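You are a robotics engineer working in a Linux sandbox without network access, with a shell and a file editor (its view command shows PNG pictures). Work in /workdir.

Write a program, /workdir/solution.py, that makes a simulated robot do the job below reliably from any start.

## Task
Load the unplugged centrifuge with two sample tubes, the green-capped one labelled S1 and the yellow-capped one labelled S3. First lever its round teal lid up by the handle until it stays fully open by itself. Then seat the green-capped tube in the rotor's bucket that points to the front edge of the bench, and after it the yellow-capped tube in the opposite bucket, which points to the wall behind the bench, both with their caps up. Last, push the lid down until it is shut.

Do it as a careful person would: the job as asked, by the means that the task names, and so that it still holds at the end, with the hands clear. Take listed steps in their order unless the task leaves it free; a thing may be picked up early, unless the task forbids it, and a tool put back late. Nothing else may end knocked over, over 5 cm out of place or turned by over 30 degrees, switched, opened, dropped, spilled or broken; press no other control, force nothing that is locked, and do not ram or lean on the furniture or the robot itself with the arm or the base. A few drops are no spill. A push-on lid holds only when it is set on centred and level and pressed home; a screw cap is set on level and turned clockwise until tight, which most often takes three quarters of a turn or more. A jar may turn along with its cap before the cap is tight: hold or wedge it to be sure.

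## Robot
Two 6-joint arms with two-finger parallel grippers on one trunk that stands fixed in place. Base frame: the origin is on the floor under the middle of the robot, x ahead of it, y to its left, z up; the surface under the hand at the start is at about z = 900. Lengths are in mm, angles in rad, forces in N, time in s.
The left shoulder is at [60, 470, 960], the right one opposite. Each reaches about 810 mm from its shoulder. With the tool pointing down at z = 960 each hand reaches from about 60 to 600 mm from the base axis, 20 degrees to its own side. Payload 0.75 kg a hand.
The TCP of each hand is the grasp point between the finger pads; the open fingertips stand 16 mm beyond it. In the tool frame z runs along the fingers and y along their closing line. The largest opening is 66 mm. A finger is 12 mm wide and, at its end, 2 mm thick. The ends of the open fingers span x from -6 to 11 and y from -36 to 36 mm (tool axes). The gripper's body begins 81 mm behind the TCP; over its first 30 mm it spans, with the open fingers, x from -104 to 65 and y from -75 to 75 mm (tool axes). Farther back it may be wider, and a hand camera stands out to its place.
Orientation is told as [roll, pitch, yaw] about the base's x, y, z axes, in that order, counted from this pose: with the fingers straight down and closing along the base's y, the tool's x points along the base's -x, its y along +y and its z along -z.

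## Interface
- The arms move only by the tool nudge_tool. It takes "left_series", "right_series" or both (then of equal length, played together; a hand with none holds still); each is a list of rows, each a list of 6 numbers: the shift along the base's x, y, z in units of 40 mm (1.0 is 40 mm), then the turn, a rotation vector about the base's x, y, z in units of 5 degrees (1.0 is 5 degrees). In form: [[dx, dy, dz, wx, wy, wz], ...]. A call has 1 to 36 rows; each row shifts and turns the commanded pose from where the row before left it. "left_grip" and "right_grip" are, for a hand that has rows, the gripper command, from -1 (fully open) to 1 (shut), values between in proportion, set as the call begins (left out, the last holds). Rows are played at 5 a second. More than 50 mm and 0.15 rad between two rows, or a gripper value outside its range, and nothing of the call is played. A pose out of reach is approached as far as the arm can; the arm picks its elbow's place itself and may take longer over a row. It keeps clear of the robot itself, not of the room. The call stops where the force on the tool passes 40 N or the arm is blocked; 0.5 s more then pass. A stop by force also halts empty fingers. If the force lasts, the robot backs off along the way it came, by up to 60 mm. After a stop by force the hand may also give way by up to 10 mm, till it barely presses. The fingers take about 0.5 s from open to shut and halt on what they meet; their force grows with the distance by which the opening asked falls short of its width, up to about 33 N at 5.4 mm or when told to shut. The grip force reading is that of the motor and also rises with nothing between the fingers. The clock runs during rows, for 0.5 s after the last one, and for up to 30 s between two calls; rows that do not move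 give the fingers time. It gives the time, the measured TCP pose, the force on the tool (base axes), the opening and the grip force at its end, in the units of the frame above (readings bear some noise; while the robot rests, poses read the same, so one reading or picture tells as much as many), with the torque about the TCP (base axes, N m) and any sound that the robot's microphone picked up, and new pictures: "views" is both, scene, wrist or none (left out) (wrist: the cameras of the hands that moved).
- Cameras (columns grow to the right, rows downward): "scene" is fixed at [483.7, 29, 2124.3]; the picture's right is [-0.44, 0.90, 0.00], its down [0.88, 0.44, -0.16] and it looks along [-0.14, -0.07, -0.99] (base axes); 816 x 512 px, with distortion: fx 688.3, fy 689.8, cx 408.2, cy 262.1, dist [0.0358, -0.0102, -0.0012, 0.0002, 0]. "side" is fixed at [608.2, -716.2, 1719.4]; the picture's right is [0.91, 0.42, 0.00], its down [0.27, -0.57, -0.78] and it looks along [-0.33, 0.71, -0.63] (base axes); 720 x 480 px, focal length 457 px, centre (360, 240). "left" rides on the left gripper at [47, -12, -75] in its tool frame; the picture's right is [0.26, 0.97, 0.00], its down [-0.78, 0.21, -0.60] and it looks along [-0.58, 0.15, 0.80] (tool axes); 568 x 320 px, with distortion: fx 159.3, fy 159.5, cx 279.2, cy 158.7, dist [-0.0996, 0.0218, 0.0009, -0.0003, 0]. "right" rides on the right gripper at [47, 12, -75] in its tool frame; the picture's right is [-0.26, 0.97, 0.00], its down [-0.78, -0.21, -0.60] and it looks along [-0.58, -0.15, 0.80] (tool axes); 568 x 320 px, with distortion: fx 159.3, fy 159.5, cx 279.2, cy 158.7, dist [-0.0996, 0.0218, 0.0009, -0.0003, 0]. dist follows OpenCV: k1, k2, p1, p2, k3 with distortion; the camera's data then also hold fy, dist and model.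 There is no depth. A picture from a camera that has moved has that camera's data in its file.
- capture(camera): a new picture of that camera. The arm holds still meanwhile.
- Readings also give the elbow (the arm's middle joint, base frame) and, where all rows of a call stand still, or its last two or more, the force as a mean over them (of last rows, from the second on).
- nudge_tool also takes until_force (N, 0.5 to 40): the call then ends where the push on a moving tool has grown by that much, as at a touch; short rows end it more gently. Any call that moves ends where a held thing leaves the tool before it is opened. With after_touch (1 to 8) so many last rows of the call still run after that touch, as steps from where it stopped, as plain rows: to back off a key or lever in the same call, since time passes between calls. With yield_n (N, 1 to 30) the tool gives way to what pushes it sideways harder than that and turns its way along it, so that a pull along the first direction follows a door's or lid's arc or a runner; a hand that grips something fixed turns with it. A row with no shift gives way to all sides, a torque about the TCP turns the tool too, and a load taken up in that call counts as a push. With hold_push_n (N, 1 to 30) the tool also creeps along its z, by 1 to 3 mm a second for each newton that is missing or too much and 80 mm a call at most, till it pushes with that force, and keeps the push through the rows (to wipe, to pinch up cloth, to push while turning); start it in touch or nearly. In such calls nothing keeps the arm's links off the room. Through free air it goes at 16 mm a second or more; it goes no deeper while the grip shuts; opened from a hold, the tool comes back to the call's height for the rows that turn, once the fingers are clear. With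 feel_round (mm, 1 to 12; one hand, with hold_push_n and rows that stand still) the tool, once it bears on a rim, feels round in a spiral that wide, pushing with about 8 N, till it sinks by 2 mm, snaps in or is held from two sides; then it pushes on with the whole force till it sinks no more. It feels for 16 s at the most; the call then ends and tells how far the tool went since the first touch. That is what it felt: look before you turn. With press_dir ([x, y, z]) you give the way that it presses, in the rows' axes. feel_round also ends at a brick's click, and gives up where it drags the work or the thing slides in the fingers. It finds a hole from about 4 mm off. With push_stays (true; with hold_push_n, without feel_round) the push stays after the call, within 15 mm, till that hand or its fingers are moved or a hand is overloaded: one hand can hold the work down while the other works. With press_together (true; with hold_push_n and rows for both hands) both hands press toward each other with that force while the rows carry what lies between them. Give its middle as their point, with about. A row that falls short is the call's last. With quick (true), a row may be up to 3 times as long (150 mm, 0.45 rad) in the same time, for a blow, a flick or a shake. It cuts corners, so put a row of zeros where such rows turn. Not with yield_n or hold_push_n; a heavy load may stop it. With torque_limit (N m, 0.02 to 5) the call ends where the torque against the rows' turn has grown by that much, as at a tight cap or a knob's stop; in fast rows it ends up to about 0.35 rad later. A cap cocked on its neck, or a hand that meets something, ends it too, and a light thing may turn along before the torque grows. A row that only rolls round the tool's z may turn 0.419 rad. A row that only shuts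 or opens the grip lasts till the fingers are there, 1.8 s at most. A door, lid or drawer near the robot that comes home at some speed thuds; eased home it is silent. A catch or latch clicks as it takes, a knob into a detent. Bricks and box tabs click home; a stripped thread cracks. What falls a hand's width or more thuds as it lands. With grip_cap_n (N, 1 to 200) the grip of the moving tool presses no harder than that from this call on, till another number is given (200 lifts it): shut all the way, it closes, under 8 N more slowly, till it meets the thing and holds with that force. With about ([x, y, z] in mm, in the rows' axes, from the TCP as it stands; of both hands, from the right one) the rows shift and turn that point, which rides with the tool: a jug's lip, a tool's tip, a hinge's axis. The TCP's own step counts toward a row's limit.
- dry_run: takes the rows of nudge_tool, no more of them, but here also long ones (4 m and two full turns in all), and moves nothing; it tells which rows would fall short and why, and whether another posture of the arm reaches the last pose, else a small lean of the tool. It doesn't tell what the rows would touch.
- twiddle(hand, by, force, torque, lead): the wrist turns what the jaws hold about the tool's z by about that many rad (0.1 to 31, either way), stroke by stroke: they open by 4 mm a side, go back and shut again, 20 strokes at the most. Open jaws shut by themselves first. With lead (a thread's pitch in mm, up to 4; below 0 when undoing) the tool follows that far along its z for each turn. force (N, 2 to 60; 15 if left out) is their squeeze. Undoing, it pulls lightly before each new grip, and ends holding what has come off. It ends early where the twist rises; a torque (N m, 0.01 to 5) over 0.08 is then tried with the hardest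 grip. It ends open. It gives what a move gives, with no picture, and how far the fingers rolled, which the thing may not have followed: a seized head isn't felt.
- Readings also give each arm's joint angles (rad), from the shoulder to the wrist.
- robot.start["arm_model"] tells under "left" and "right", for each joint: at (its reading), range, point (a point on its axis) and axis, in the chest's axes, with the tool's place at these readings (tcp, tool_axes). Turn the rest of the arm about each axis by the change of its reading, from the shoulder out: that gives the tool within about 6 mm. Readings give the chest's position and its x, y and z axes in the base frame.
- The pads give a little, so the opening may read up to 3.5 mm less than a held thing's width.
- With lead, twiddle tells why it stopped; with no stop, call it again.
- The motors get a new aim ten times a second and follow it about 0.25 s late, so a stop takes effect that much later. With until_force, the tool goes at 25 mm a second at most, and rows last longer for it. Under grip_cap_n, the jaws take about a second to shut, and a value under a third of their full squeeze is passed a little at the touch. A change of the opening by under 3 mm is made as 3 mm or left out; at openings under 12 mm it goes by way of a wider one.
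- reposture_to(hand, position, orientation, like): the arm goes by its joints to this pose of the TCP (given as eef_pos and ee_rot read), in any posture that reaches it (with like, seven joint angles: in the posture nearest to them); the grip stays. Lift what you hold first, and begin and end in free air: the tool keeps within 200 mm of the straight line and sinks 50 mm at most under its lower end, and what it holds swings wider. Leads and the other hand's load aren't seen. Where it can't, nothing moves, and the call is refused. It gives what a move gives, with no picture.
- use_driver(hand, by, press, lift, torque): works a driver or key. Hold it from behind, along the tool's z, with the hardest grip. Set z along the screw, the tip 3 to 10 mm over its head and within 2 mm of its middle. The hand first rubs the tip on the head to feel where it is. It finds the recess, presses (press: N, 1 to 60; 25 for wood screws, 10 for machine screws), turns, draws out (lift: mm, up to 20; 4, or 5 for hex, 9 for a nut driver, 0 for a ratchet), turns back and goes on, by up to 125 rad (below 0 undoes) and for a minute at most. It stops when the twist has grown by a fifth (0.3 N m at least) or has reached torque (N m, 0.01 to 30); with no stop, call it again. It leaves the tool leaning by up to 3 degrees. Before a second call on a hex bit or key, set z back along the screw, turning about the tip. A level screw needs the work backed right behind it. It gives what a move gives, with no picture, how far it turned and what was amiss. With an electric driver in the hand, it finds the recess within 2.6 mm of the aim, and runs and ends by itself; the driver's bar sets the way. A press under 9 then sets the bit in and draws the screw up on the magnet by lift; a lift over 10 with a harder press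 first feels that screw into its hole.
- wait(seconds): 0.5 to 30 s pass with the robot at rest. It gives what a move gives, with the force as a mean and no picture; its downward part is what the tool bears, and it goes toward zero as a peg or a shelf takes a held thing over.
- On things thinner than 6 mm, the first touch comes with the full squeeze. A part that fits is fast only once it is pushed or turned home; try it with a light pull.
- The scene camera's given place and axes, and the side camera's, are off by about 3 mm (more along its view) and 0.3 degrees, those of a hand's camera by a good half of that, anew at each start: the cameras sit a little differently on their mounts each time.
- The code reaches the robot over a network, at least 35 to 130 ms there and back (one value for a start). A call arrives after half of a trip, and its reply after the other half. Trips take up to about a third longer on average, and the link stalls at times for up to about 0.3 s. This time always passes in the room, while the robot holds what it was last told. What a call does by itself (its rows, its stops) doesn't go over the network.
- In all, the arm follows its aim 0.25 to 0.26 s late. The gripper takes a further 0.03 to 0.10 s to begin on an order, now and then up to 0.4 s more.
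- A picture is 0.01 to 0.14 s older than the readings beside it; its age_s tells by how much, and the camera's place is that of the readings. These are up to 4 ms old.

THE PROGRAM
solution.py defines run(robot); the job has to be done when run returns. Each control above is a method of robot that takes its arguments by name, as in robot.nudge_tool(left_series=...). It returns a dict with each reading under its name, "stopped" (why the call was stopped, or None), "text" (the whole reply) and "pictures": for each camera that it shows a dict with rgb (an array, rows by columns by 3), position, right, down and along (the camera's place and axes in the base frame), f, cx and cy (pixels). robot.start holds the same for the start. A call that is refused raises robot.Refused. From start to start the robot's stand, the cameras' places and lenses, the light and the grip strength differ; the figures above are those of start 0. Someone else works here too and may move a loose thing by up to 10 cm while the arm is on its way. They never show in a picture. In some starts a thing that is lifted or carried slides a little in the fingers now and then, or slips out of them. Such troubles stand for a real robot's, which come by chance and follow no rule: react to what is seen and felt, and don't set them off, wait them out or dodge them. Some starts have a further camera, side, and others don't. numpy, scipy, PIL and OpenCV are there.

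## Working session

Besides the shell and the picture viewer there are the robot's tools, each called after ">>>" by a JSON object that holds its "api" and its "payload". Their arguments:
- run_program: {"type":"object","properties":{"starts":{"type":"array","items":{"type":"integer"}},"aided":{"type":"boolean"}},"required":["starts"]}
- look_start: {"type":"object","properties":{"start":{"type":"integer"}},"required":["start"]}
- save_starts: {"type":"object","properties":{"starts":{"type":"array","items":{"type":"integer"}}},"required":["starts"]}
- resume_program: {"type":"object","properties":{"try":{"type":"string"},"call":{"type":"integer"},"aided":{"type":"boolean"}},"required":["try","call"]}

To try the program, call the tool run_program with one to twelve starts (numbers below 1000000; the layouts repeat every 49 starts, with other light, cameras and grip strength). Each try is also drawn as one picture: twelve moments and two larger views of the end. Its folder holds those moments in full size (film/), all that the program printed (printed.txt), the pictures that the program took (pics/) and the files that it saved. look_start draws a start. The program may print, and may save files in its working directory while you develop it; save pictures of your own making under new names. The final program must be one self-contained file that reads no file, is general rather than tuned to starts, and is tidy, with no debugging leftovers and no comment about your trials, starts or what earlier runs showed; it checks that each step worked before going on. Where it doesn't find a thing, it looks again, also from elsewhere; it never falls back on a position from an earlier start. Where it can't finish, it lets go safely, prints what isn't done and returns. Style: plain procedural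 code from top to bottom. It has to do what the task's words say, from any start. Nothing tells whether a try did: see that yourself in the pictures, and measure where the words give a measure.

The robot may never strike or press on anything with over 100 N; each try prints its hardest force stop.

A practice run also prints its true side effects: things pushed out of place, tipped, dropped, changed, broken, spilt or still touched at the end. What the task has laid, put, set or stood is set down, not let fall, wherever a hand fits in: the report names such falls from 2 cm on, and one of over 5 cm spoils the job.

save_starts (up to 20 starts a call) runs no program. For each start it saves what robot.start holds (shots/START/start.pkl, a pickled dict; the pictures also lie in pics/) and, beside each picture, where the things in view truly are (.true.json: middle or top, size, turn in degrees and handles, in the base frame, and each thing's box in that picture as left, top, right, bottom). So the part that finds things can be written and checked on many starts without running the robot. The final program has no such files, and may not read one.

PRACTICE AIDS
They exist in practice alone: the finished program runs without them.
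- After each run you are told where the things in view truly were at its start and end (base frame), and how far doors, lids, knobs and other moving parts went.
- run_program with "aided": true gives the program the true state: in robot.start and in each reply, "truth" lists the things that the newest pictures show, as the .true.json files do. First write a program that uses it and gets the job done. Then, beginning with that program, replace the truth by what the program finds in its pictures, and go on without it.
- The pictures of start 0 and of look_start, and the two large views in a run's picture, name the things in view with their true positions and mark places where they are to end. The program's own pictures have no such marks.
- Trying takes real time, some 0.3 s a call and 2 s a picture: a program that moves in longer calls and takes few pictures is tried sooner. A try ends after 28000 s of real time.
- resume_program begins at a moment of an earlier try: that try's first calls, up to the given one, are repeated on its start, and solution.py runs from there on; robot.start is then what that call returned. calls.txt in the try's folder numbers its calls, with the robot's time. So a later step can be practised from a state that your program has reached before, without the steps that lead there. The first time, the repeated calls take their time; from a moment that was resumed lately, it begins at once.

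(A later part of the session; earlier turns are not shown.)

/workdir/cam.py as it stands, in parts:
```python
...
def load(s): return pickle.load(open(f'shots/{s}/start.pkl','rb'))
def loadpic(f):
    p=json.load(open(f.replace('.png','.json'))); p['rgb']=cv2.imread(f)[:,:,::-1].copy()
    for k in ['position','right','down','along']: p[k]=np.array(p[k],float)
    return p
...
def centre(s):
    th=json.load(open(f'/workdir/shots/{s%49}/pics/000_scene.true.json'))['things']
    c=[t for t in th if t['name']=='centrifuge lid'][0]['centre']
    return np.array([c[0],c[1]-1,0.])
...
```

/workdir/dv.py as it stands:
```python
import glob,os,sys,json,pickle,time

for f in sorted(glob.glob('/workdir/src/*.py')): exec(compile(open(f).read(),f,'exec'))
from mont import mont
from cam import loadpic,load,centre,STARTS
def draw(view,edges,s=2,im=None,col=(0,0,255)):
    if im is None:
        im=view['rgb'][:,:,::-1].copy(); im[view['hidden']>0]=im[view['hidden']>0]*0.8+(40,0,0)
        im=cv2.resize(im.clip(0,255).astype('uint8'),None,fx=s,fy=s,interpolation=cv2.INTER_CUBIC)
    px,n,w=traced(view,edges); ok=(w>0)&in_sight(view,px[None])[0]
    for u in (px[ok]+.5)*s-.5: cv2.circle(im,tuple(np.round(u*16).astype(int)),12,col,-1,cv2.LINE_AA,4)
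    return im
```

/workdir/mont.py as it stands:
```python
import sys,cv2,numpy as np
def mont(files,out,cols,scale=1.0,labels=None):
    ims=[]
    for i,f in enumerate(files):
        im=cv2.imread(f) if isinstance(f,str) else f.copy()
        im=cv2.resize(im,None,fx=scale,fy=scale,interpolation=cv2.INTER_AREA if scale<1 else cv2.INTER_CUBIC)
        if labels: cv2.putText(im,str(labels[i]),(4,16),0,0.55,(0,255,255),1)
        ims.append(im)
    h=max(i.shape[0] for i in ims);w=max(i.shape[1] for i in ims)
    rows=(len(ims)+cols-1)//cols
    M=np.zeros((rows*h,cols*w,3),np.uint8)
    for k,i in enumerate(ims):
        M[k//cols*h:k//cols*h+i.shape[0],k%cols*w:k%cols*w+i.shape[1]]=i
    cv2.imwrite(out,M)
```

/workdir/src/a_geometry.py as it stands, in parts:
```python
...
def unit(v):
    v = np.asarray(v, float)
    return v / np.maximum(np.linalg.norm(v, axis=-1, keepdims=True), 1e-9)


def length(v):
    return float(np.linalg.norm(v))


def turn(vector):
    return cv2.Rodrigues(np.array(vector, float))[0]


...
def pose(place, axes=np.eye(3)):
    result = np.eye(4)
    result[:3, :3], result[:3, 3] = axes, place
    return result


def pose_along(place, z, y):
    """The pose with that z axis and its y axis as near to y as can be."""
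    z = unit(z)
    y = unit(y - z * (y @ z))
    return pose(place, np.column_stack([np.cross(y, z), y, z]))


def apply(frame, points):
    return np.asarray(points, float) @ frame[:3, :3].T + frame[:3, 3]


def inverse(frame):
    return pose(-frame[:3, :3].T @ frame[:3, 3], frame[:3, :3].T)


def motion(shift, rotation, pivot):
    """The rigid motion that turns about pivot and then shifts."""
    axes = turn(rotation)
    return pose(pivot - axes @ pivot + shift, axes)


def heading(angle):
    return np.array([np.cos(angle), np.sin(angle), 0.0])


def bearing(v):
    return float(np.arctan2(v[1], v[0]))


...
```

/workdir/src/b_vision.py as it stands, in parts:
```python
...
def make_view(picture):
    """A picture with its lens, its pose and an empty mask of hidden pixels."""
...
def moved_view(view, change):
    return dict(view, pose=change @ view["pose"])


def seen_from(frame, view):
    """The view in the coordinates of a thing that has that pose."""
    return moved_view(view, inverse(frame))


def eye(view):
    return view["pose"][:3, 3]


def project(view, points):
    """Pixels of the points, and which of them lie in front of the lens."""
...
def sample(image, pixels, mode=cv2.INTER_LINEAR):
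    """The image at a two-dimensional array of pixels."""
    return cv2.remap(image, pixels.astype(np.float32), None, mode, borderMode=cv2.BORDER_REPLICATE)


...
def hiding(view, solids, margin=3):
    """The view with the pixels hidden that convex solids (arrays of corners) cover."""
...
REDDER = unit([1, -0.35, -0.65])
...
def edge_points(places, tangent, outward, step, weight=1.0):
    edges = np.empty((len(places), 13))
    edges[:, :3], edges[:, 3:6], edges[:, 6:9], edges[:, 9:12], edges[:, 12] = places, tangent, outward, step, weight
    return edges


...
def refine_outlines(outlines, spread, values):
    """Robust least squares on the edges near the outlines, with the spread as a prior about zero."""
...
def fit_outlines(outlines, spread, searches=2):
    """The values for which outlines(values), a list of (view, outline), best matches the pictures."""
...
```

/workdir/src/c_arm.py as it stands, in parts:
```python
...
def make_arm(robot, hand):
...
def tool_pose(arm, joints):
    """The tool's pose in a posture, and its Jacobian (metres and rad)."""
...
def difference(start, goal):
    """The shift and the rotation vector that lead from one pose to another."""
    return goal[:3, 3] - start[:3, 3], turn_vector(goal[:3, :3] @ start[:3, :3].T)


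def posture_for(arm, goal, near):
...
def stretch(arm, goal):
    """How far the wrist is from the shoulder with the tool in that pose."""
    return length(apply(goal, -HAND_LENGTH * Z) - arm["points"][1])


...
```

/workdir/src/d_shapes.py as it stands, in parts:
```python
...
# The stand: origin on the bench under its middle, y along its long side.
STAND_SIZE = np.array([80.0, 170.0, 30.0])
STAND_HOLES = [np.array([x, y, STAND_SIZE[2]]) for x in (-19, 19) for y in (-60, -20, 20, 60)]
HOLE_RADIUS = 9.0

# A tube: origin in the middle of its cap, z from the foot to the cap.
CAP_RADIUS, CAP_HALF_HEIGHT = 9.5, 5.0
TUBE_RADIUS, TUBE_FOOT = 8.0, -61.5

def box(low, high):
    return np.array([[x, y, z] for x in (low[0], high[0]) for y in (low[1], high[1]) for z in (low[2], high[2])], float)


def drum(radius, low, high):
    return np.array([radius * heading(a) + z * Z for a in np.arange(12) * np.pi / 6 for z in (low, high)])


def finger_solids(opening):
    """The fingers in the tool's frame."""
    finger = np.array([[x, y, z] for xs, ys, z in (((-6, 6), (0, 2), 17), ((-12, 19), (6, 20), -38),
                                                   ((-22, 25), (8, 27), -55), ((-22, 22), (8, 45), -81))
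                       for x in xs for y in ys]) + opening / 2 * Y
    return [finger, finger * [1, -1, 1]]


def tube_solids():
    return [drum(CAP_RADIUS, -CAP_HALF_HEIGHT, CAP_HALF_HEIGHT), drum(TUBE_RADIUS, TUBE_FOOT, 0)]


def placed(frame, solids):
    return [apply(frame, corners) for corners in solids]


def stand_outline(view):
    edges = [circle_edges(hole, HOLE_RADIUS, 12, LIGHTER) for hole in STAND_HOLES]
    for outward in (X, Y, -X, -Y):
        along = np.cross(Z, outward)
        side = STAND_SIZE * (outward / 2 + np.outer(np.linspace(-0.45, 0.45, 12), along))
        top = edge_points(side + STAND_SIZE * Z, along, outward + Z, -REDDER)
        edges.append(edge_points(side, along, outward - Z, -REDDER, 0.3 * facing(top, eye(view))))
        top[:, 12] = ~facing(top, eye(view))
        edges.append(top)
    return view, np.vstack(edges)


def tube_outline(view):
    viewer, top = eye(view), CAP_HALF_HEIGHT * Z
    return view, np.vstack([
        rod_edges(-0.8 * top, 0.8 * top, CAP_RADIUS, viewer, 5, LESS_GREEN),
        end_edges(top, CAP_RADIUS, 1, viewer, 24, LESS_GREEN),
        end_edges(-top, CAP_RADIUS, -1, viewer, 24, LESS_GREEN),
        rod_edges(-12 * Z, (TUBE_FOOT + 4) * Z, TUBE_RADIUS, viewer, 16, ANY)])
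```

View /workdir/m.png

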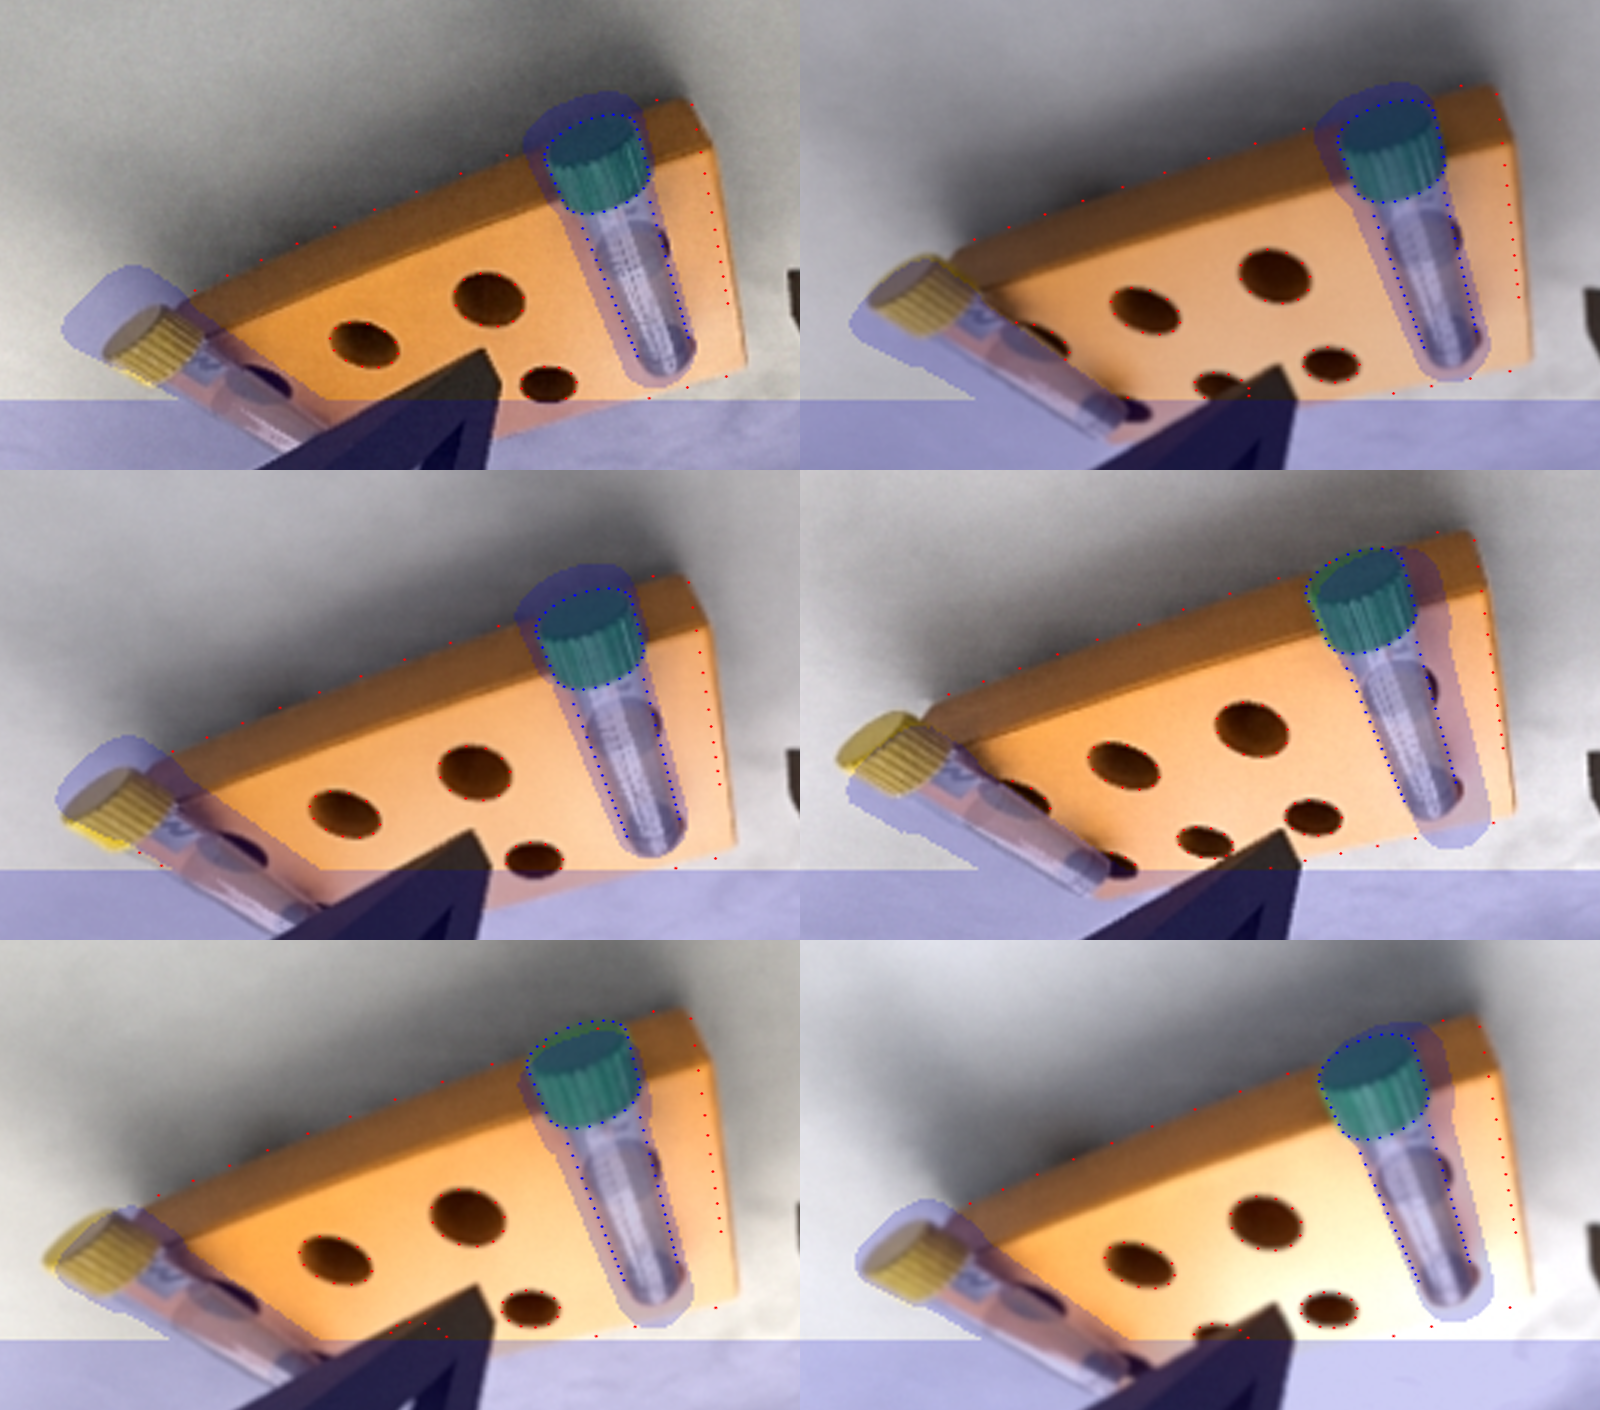

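```bash
cd /workdir && cat > x3.py <<'E'
from dv import *
import dv
cam=lambda v,x:moved_view(v,motion(x[:3],x[3:6],eye(v)))
def setg(g):
    dv.STAND_HOLES=[np.array([x*(19+g[0]), y*(19+g[1]), 30]) for x in (-1, 1) for y in (-3,-1,1,3)];dv.HOLE_RADIUS=8.6+g[2]
    dv.CAP_RADIUS=9.5+g[3];dv.CAP_HALF_HEIGHT=5+g[4];dv.TUBE_RADIUS=8+g[5];dv.STAND_SIZE=np.array([80+g[9],170,30])
ims=[]
for s in [0,1,4,6,22,36]:
    f=sorted(glob.glob(f'runs/013_start{s}/pics/*_right.png'))[1:]
    S=pose(centre(s)+[0,-310,900])
    T=[pose_along(centre(s)+[-47,y,938],-X,Y) for y in(-250,-370)]
    V=[];W=[];setg(np.zeros(12))
    for k in (0,1):
        v=make_view(loadpic(f[k]));v['hidden'][150:]=1
        w=hiding(v,placed(T[0],tube_solids())+placed(T[1],tube_solids()),2)
        fit=fit_outlines(lambda x:[stand_outline(seen_from(S,cam(w,x)))],[6]*3+[.05]*3);x=fit['values']
        V.append(cam(v,x));W.append(hiding(V[-1],placed(T[0],tube_solids())+placed(T[1],tube_solids()),2))
        print(s,k,x[:3],np.degrees(x[3:]),fit['share'].round(2))
    def ol(x):
        setg(x)
        return [stand_outline(seen_from(S,cam(w,x[10+6*i:]))) for i,w in enumerate(W)]+[tube_outline(seen_from(pose(x[6:9]*[1,sg,1])@t,cam(w,x[10+6*i:]))) for i,w in enumerate(V) for t,sg in zip(T,(1,-1))]
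    sp=np.array([1]*6+[3]*4+([3]*3+[.03]*3)*2)
    g=fit_outlines(ol,sp,0);g=refine_outlines(ol,sp,g['values']);print('   ',g['values'][:10].round(2).tolist(),g['share'].round(2))
    o=ol(g['values'])
    ims.append(draw(*o[4],3,draw(V[1] and seen_from(S,cam(V[1],g['values'][16:])),o[1][1],3),(255,0,0))[50:520,200:1000])
mont(ims[:4],'m.png',2)
E
python x3.py
```

```text
0 0 [-2.9 -9.7 -3.5] [3.7 0.7 0. ] 0.76
0 1 [ 0.9 -6.1 -2.4] [ 2.5  0.5 -1.7] 0.61
    [-0.7, 0.03, 0.2, 2.71, -0.94, -0.49, 1.68, 0.99, -0.21, -6.34] 0.51
1 0 [-6.6 -7.6 -6.9] [-0.3 -2.3  2.8] 0.79
1 1 [-2.8 -5.5 -4.8] [-0.9 -1.7  2.4] 0.72
    [-0.37, 0.31, 0.04, 1.17, -0.9, -2.09, 1.6, -0.64, -2.71, -5.62] 0.54
4 0 [ 1.4 -2.6 -3.6] [1.  2.1 1. ] 0.56
4 1 [ 1.5 -7.8 -6.3] [2.2 0.3 0.4] 0.64
    [-0.45, 0.49, 0.26, -0.46, -0.3, -0.42, 0.9, -1.43, -0.6, -4.95] 0.65
6 0 [-3.5 -2.6 -2.8] [ 0.3 -3.5  1.5] 0.76
6 1 [-2.8 -0.5 -2.3] [-0.3 -3.4  2.1] 0.68
    [-0.36, 0.44, 0.29, 1.31, -0.76, -1.85, 1.06, 0.04, -1.26, -4.76] 0.55
22 0 [ 2.8 -0.5 -4.1] [-0.2 -0.5  0.5] 0.57
22 1 [ 3.2 -7.4 -3.3] [ 2.  -1.1  0.8] 0.66
    [-0.24, 0.6, 0.1, -0.41, -0.32, -0.63, 0.5, -1.05, -0.77, -4.24] 0.56
36 0 [-0.1  2.9 -3. ] [-0.4 -0.5 -0.2] 0.56
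36 1 [-0.5 -2.3 -4.9] [ 1.1 -1.8 -0.1] 0.72
    [-0.02, 0.76, 0.06, -0.47, -0.3, -0.62, 0.16, -0.69, -1.07, -3.79] 0.57
```

View /workdir/m.png

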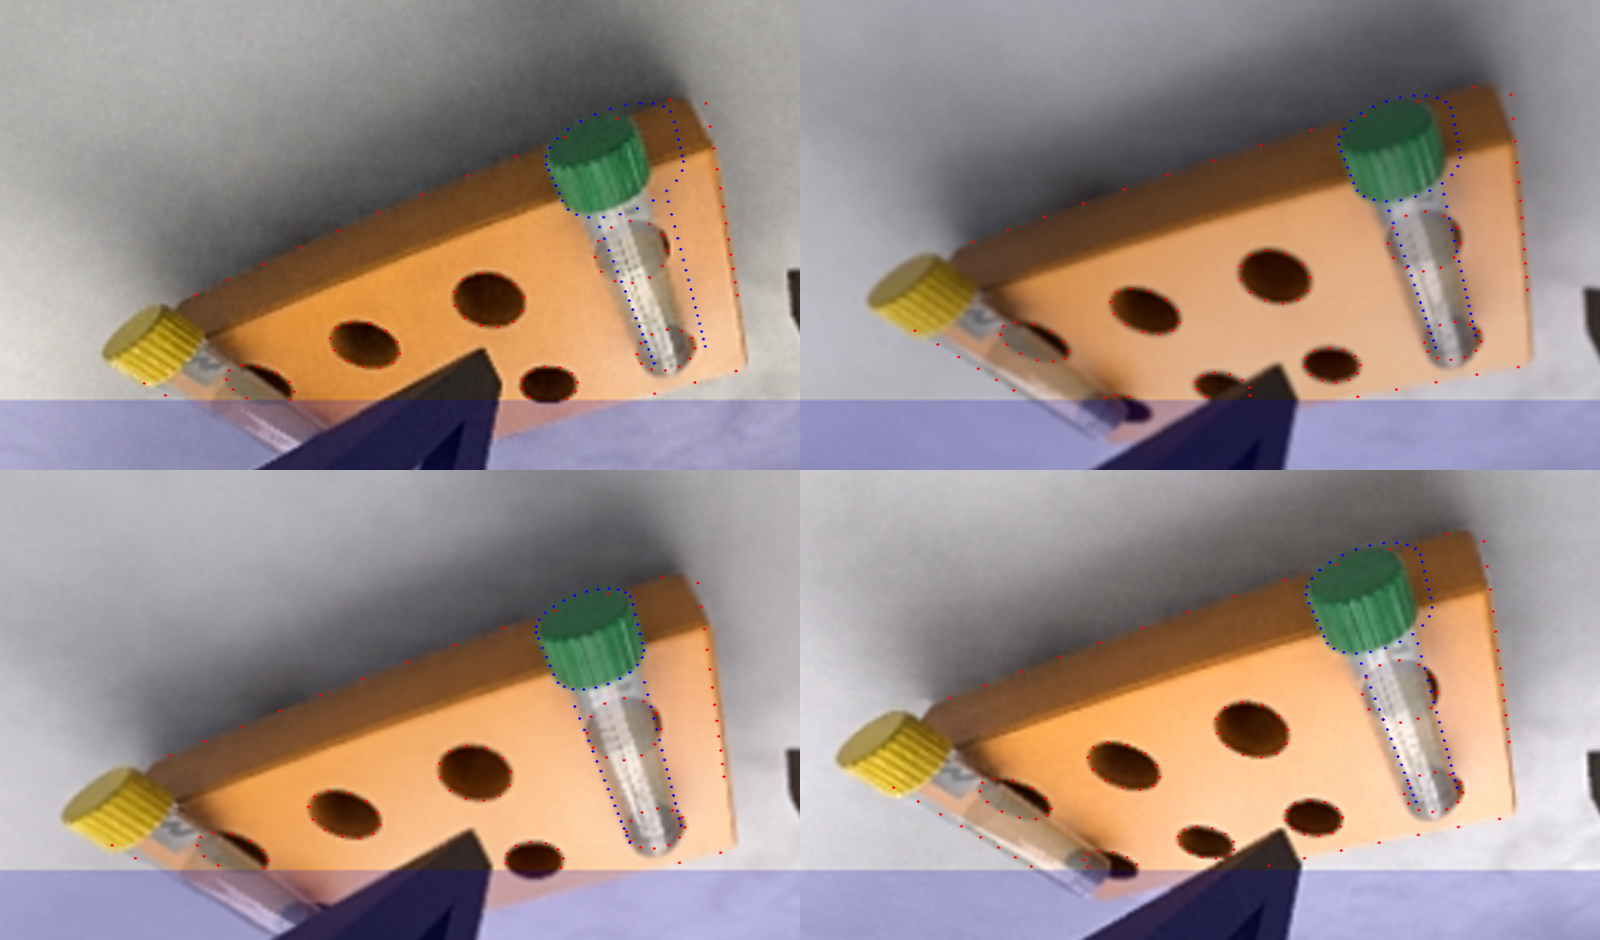

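```bash
cd /workdir && cat runs/013_start4/pics/00[5-9]_right.json | tr -d ' \n' | cut -c1-700; echo; cat > x3.py <<'E'
from dv import *
cam=lambda v,x:moved_view(v,motion(x[:3],x[3:6],eye(v)))
ims=[]
for s in [0,1,4,6]:
    f=sorted(glob.glob(f'runs/013_start{s}/pics/*_right.png'))[1:]
    S=pose(centre(s)+[0,-310,900])
    T=[pose_along(centre(s)+[-47,y,938],-X,Y) for y in(-250,-370)]
    for k in (0,1):
        v=make_view(loadpic(f[k]));v['hidden'][150:]=1
        for it in range(2):
            w=hiding(v,placed(T[0],tube_solids())+placed(T[1],tube_solids()),2)
            fit=fit_outlines(lambda x:[stand_outline(seen_from(S,cam(w,x)))],[10]*3+[.08]*3,3);x=fit['values']
            v=cam(v,x);print(s,k,x[:3],np.degrees(x[3:]),fit['share'].round(2))
        c=seen_from(S,v)
        j,i=np.meshgrid(np.arange(800)-400,np.arange(440)-220)
        P=np.stack([i/4,j/4,0*i+30],-1)
        im=sample(v['rgb'],project(c,P.reshape(-1,3))[0].reshape(440,800,2),cv2.INTER_CUBIC)[:,:,::-1].clip(0,255).astype('uint8').copy()
        cv2.rectangle(im,(60,60),(740,380),(255,0,0),1)
        for h in STAND_HOLES: cv2.circle(im,(int(400+4*h[1]),int(220+4*h[0])),36,(255,0,0),1)
        ims.append(im)
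mont(ims[:6],'m.png',2)
E
python x3.py
```

```text
{"position":[341.2,-86.2,1086.3],"right":[0.2406,0.9662,0.0928],"down":[0.4934,-0.2041,0.8455],"along":[0.8359,-0.1576,-0.5259],"f":159.3,"cx":279.2,"cy":158.7,"fy":159.5,"dist":[-0.0996,0.0218,0.0009,-0.0003,0],"model":"radial","age_s":0.105}{"position":[347.6,-86.7,1028.7],"right":[0.2365,0.967,0.0949],"down":[0.4936,-0.2037,0.8455],"along":[0.8369,-0.1532,-0.5255],"f":159.3,"cx":279.2,"cy":158.7,"fy":159.5,"dist":[-0.0996,0.0218,0.0009,-0.0003,0],"model":"radial","age_s":0.104}

0 0 [ 0.4 -3.3  6.1] [ 2.8  3.  -0.8] 0.83
0 0 [ 0.2 -0.5  0.4] [0.2 0.1 0.1] 0.83
0 1 [ 1.5 -4.7  7.7] [ 3.6  3.2 -1.6] 0.73
0 1 [ 0.  -0.   0.4] [-0.   0.1  0.1] 0.73
1 0 [-4.2 -1.4  2. ] [-1.1 -0.1  2.1] 0.81
1 0 [-0.4  0.4 -0.8] [-0.2 -0.2  0. ] 0.75
1 1 [-2.8 -0.9  1.4] [-1.2  0.   1.9] 0.75
1 1 [-0.1 -0.3  0.3] [0.2 0.  0. ] 0.75
4 0 [ 1.6 -4.6  2.7] [2.3 3.1 1.3] 0.84
4 0 [-0.1 -1.4  1.4] [0.5 0.1 0.1] 0.85
4 1 [ 2.6 -4.8  3.7] [2.6 3.5 0.4] 0.71
4 1 [ 0.1 -0.9  1.2] [0.4 0.3 0.2] 0.76
6 0 [-1.4  6.5  0.4] [-1.9 -2.2  0.7] 0.84
6 0 [-0.5  0.5 -1. ] [-0.2 -0.2  0. ] 0.84
6 1 [-2.8  4.7  1.9] [-1.1 -2.2  1.4] 0.76
6 1 [-0.2 -0.2 -0.2] [ 0.  -0.1  0. ] 0.74
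```

View /workdir/m.png

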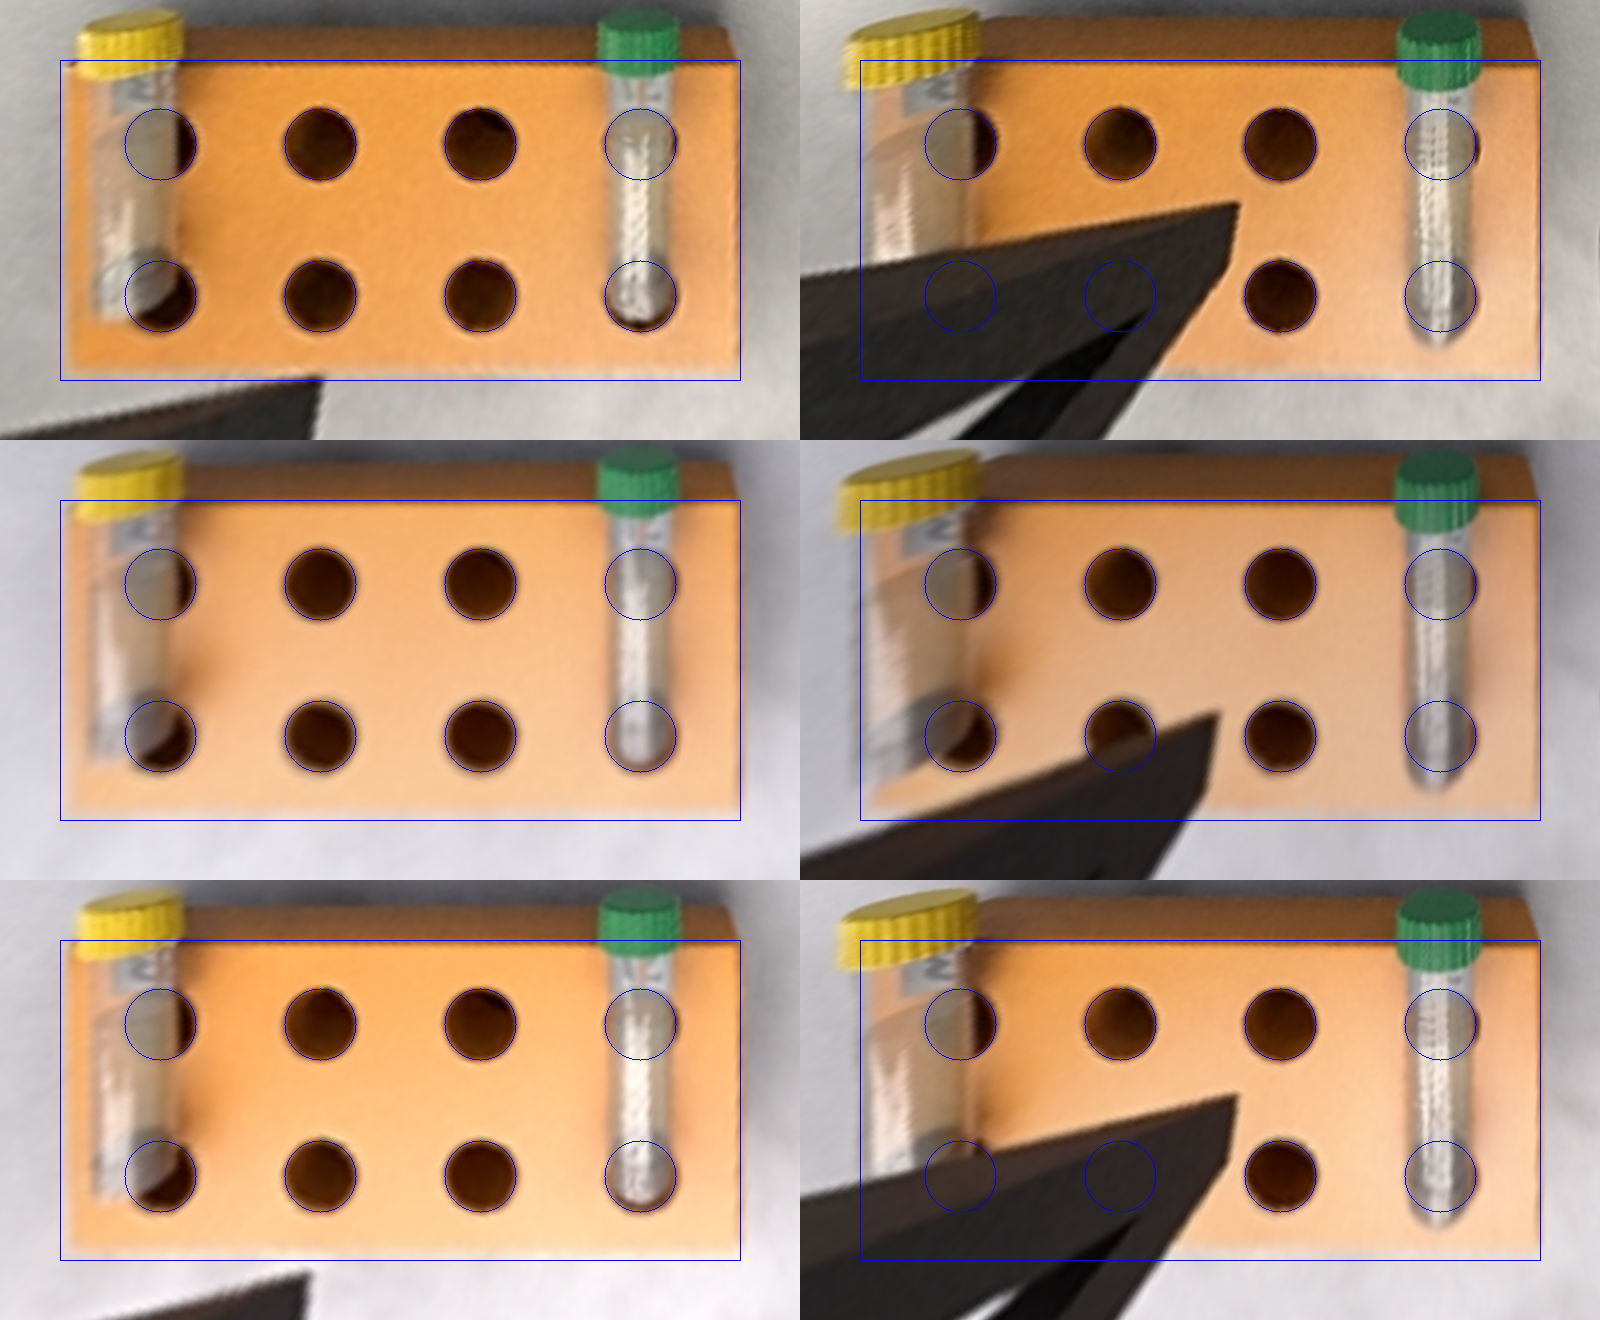

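```bash
cd /workdir && python - <<'E'
s=open('src/d_shapes.py').read()
a=s.index("        side = STAND_SIZE * (outward"); b=s.index("    return view, np.vstack(edges)")
s=s[:a]+'''        side = STAND_SIZE * (outward / 2 + np.outer(np.linspace(-0.45, 0.45, 12), along))
        if (eye(view) - side[0]) @ outward > 0:
            edges.append(edge_points(side, along, outward - Z, -REDDER, 0.3))
        else:
            edges.append(edge_points(side + STAND_SIZE * Z - STAND_BEVEL * (outward + Z), along, outward + Z, -REDDER))
'''+s[b:]
s=s.replace("HOLE_RADIUS = 9.0","HOLE_RADIUS, STAND_BEVEL = 9.0, 0.6")
open('src/d_shapes.py','w').write(s)
E
cat > x3.py <<'E'
from dv import *
import dv
cam=lambda v,x:moved_view(v,motion(x[:3],x[3:6],eye(v)))
def setg(g):
    dv.STAND_HOLES=[np.array([x*(19+g[0]), y*20, 30]) for x in (-1, 1) for y in (-3,-1,1,3)];dv.HOLE_RADIUS=9+g[2];dv.STAND_BEVEL=.6+g[1]
    dv.CAP_RADIUS=9.5+g[3];dv.CAP_HALF_HEIGHT=5+g[4];dv.TUBE_RADIUS=8+g[5];dv.STAND_SIZE=np.array([80+g[9],170,30])
ims=[]
for s in [0,1,4,6,22,36]:
    f=sorted(glob.glob(f'runs/013_start{s}/pics/*_right.png'))[1:]
    S=pose(centre(s)+[0,-310,900])
    T=[pose_along(centre(s)+[-47,y,938],-X,Y) for y in(-250,-370)]
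    V=[];W=[];setg(np.zeros(12))
    for k in (0,1):
        v=make_view(loadpic(f[k]));v['hidden'][140:]=1
        w=hiding(v,placed(T[0],tube_solids())+placed(T[1],tube_solids()),2)
        fit=fit_outlines(lambda x:[stand_outline(seen_from(S,cam(w,x)))],[6]*3+[.05]*3);x=fit['values']
        V.append(cam(v,x));W.append(hiding(V[-1],placed(T[0],tube_solids())+placed(T[1],tube_solids()),2))
        print(s,k,x[:3],np.degrees(x[3:]),fit['share'].round(2))
    def ol(x):
        setg(x)
        return [stand_outline(seen_from(S,cam(w,x[10+6*i:]))) for i,w in enumerate(W)]+[tube_outline(seen_from(pose(x[6:9]*[1,sg,1])@t,cam(w,x[10+6*i:]))) for i,w in enumerate(V) for t,sg in zip(T,(1,-1))]
    sp=np.array([1]*6+[3]*4+([3]*3+[.03]*3)*2)
    g=fit_outlines(ol,sp,0);g=refine_outlines(ol,sp,g['values']);print('   ',g['values'][:10].round(2).tolist(),g['share'].round(2))
    o=ol(g['values'])
    c=o[4][0]
    j,i=np.meshgrid(np.arange(260)-130,np.arange(900)-150)
    e=eye(c);u=unit(np.cross(Z,e))
    P=j[...,None]/10*u-i[...,None]/10*Z
    im=sample(c['rgb'],project(c,P.reshape(-1,3))[0].reshape(900,260,2),cv2.INTER_CUBIC)[:,:,::-1].clip(0,255).astype('uint8').copy()
    im[::6,50]=im[::6,210]=(255,0,0)
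    ims.append(im)
mont(ims,'m.png',6)
E
python x3.py
```

```text
0 0 [-1.1 -2.7  3.9] [ 2.5  2.3 -0.8] 0.84
0 1 [ 1.2 -3.4  5. ] [ 2.7  2.6 -1.8] 0.79
    [-0.09, -0.13, 0.17, -0.19, -0.12, -0.34, -0.15, -0.04, 0.23, -2.08] 0.68
1 0 [-5.1 -0.6 -1.6] [-1.6 -0.9  1.9] 0.81
1 1 [-1.2 -0.6  1.2] [-1.5  0.6  1.8] 0.82
    [-0.03, -0.16, -0.13, -0.26, -0.14, -0.31, -0.07, 0.03, -0.29, -2.23] 0.63
4 0 [ 0.6 -4.   0.5] [2.  2.5 1.3] 0.82
4 1 [ 4.3 -4.3  2.8] [2.1 4.1 0.3] 0.82
    [-0.12, -0.08, 0.07, -0.23, -0.11, -0.3, -0.03, 0.01, 0.02, -2.12] 0.68
6 0 [-2.6  5.4 -0.1] [-1.6 -2.6  0.8] 0.82
6 1 [-2.   5.2  0.5] [-1.5 -2.3  1.2] 0.82
    [-0.04, -0.28, 0.09, -0.22, -0.18, -0.27, -0.02, 0.08, -0.27, -2.39] 0.66
22 0 [ 0.9 -1.5 -2.2] [ 0.6 -0.8  0.6] 0.71
22 1 [ 4.8 -1.8  0.4] [ 0.7  0.6 -0. ] 0.81
    [0.08, -0.29, -0.17, -0.21, -0.23, -0.46, -0.2, 0.05, -0.94, -2.33] 0.61
36 0 [-1.5  2.8 -2. ] [ 0.2 -0.9 -0.5] 0.68
36 1 [2.4 3.6 0.1] [ 0.1  0.5 -1.3] 0.73
    [0.09, -0.37, -0.27, -0.3, -0.21, -0.52, -0.18, 0.04, -0.94, -2.39] 0.6
```

View /workdir/m.png

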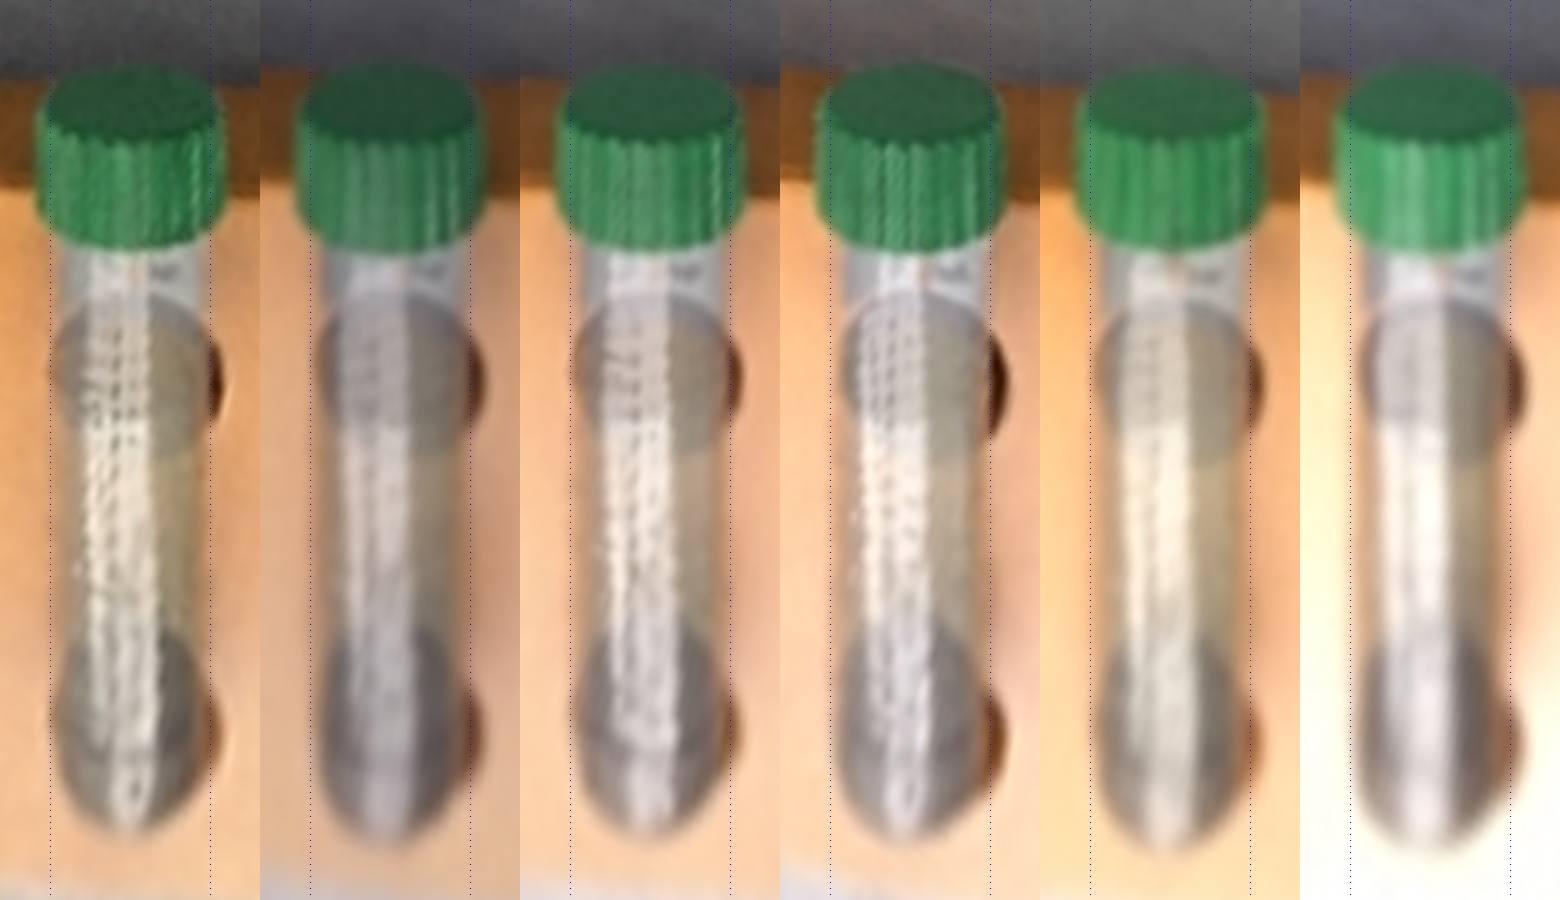

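```bash
cd /workdir && sed -i 's/CAP_RADIUS, CAP_HALF_HEIGHT = 9.5, 5.0/CAP_RADIUS, CAP_HALF_HEIGHT = 9.3, 4.85/; s/TUBE_RADIUS, TUBE_FOOT = 8.0, -61.5/TUBE_RADIUS, TUBE_FOOT = 7.7, -61.5/; s/np.array(\[80.0, 170.0, 30.0\])/np.array([78.0, 170.0, 30.0])/; s/STAND_BEVEL = 9.0, 0.6/STAND_BEVEL = 9.0, 0.4/' src/d_shapes.py
cat > col.py <<'E'
from dv import *
from scipy.spatial import cKDTree, ConvexHull
class RB: start=load(0)
ARM={h:make_arm(RB,h) for h in('left','right')}
rng=np.random.default_rng(0)
def surf(c,d=6):
    h=ConvexHull(c);P=[c]
    for s in h.simplices:
        a,b,e=c[s];n=int(np.linalg.norm(np.cross(b-a,e-a))/2/d/d)+1
        P.append(rng.dirichlet([.7]*3,n)@c[s])
    return np.vstack(P)
def handpts(h,o):
    sg=-1 if h=='left' else 1
    S=finger_solids(o)+[box((-22,-75,-110),(22,75,-81)),box((-28,-30,-215),(25,30,-110)),box((-104,-21,-125),(-60,21,-85)),box((-60,-21,-150),(-20,21,-115)),box((43,sg*4,-93),(65,sg*24,-76)),box((20,sg*4,-110),(50,sg*24,-90))]
    return np.vstack([surf(s) for s in S])
HP={(h,o):handpts(h,o) for h in ARM for o in(16,40,66)}
def armpts(h,q,o=40):
    a=ARM[h];T=tool_pose(a,q)[0];F=np.eye(4);P=[]
    for ax,p,an in zip(a['axes'],a['points'],q-a['home']):
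        P.append(apply(F,p));F=F@motion(0,ax*an,p)
    return np.vstack([apply(T,HP[h,o]),apply(pose_along(P[2],P[4]-P[2],Y+.01*X),FORE)])
FORE=surf(drum(28,0,300),10)
LID=np.vstack([surf(drum(117.5,1057,1070),8),surf(box((-48,-93,1066),(48,-83,1106))),surf(box((-8,-128,1025),(8,-115,1066)))])
BODY=np.vstack([surf(box((-120,-136,900),(120,136,960)),10)]+[[r*heading(a)+z*Z for a in np.linspace(0,6.28,130)] for r in(100,116) for z in range(963,1054,6)]+[[108*heading(a)+1053*Z for a in np.linspace(0,6.28,130)]]+[surf(box((-44,110,1000),(44,145,1068)))]+[surf(drum(12,980,1012))+55*heading(k*np.pi/2) for k in range(4)])
def world(C,ang=100): return cKDTree(np.vstack([BODY,apply(motion(0,-X*np.radians(ang),np.array([0,134,1057.])),LID),surf(box((-53,-395,900),(40,-225,947)),8)])+C)
LAY={'A':(440,50,0),'B':(590,100,0),'C':(540,50,0),'D':(440,150,0)}
LAY={k:np.array(v,float) for k,v in LAY.items()}
WO={k:world(c) for k,c in LAY.items()}
def dist(t,p): return round(t.query(p,distance_upper_bound=99)[0].min().clip(0,99))
def tool(p,az,t,roll=0):
    az,t,roll=np.radians([az,t,roll])
    return pose_along(p,heading(az)*np.sin(t)-Z*np.cos(t),heading(az+np.pi/2))@pose(0,turn(roll*Z))
def sols(h,G):
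    a=ARM[h];out=[]
    for q4,q5,q6 in[(0,1,0),(0,1,2),(0,1,-2),(0,-1,0),(0,-1,2),(0,-1,-2)]:
        b=bearing(apply(G,-200*Z)-a['points'][1])*a['axes'][0][2]
        q=posture_for(a,G,[b,0,1.5,q4,q5,q6]);d=difference(tool_pose(a,q)[0],G)
        if length(d[0])+200*length(d[1])<1 and not any(np.abs(q-o).max()<.05 for o in out): out.append(q)
    return sorted(out,key=lambda q:abs(q[3]))
E
cat > x4.py <<'E'
from col import *
def rightpose(L,t,g,sg):
    t,g=np.radians([t,g])
    tube=L@pose_along(9*Z,-(np.sin(t)*X+np.cos(t)*Z),Y)
    held=pose_along(9*Z+44*(np.cos(g)*X-np.sin(g)*Z),np.cos(g)*X-np.sin(g)*Z,Y)
    return tube@pose(0,turn(sg*np.pi/2*Z))@inverse(held),tube
k='C';C=LAY[k]
for tilt,roll in [(90,90),(65,90),(65,60),(60,30),(55,0),(60,-30),(60,-60),(65,120)]:
  L=tool(C+[-80,-100,1170],-52,tilt,roll);ql=sols('left',L)
  print('L',tilt,roll,round(stretch(ARM['left'],L)),[q.round(1).tolist() for q in ql][:1])
  for sg in(-1,0,1,2):
    R,tube=rightpose(L,45,22,sg);qs=sols('right',R)
    if qs and ql: print('    ',sg,'tube z',tube[:3,2].round(2).tolist(),'Rz',R[:3,2].round(2).tolist(),round(stretch(ARM['right'],R)),qs[0],'hands',dist(cKDTree(armpts('left',ql[0])),armpts('right',qs[0])),'world',dist(WO[k],armpts('left',ql[0])),dist(WO[k],armpts('right',qs[0])))
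E
python x4.py
```

```text
L 90 90 502 [[0.9, 0.4, 1.4, 0.1, -0.2, -1.6]]
     -1 tube z [-0.99, 0.12, 0.0] Rz [0.37, -0.05, 0.93] 559 [ 0.8  1.   1.   0.3 -1.7  2.3] hands 14 world 42 0
     0 tube z [-0.99, 0.12, 0.0] Rz [0.48, 0.87, -0.0] 464 [ 0.6  0.2  1.6 -1.2 -0.5  2.7] hands 19 world 42 83
L 65 90 559 [[0.9, 0.4, 1.0, -0.0, 0.6, -1.6]]
     -1 tube z [-0.95, 0.07, 0.3] Rz [0.6, -0.33, 0.73] 580 [ 1.   1.   0.8  0.8 -1.7  2.2] hands 14 world 84 1
     0 tube z [-0.95, 0.07, 0.3] Rz [0.51, 0.85, 0.17] 442 [ 0.6  0.3  1.7 -0.7 -0.7  2.6] hands 19 world 84 57
L 65 60 559 [[0.9, 0.4, 1.0, -0.0, 0.6, -1.0]]
     -1 tube z [-0.79, 0.01, 0.62] Rz [0.87, 0.01, 0.5] 490 [ 1.   0.6  1.5  0.8 -1.4  2.3] hands 14 world 92 2
     0 tube z [-0.79, 0.01, 0.62] Rz [0.29, 0.92, -0.25] 495 [0.5 0.3 1.4 1.3 0.7 0.7] hands 19 world 92 63
L 60 30 574 [[0.9, 0.5, 0.8, -0.0, 0.8, -0.5]]
     -1 tube z [-0.47, 0.02, 0.88] Rz [0.95, 0.3, 0.07] 443 [ 1.   0.3  1.7  1.  -0.8  2. ] hands 14 world 97 50
     0 tube z [-0.47, 0.02, 0.88] Rz [-0.09, 0.86, -0.5] 569 [0.5 0.5 0.9 1.  1.3 1.4] hands 19 world 97 57
L 55 0 590 [[0.9, 0.6, 0.7, -0.0, 1.0, 0.0]]
     -1 tube z [-0.11, 0.14, 0.98] Rz [0.77, 0.52, -0.37] 456 [ 0.9  0.1  1.6 -0.9  0.3 -2.3] hands 14 world 99 57
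L 60 -30 574 [[0.9, 0.5, 0.8, -0.0, 0.8, 0.5]]
     -1 tube z [0.09, 0.46, 0.88] Rz [0.46, 0.51, -0.73] 528 [0.8 0.2 1.2 0.1 1.  2.8] hands 14 world 94 69
L 60 -60 574 [[0.9, 0.5, 0.9, -0.0, 0.8, 1.1]]
     2 tube z [0.21, 0.72, 0.66] Rz [0.82, -0.5, -0.29] 585 [ 1.1  0.7  0.7 -1.3  1.7 -2.6] hands 1 world 90 67
L 65 120 559 [[0.9, 0.4, 1.0, -0.0, 0.6, -2.1]]
     0 tube z [-0.97, 0.25, -0.02] Rz [0.53, 0.62, 0.58] 442 [ 0.7  0.4  1.7 -0.2 -1.2  2. ] hands 19 world 84 29
     1 tube z [-0.97, 0.25, -0.02] Rz [0.52, 0.46, -0.72] 580 [ 0.7  0.4  0.8 -0.   1.2  1.1] hands 6 world 84 94
```

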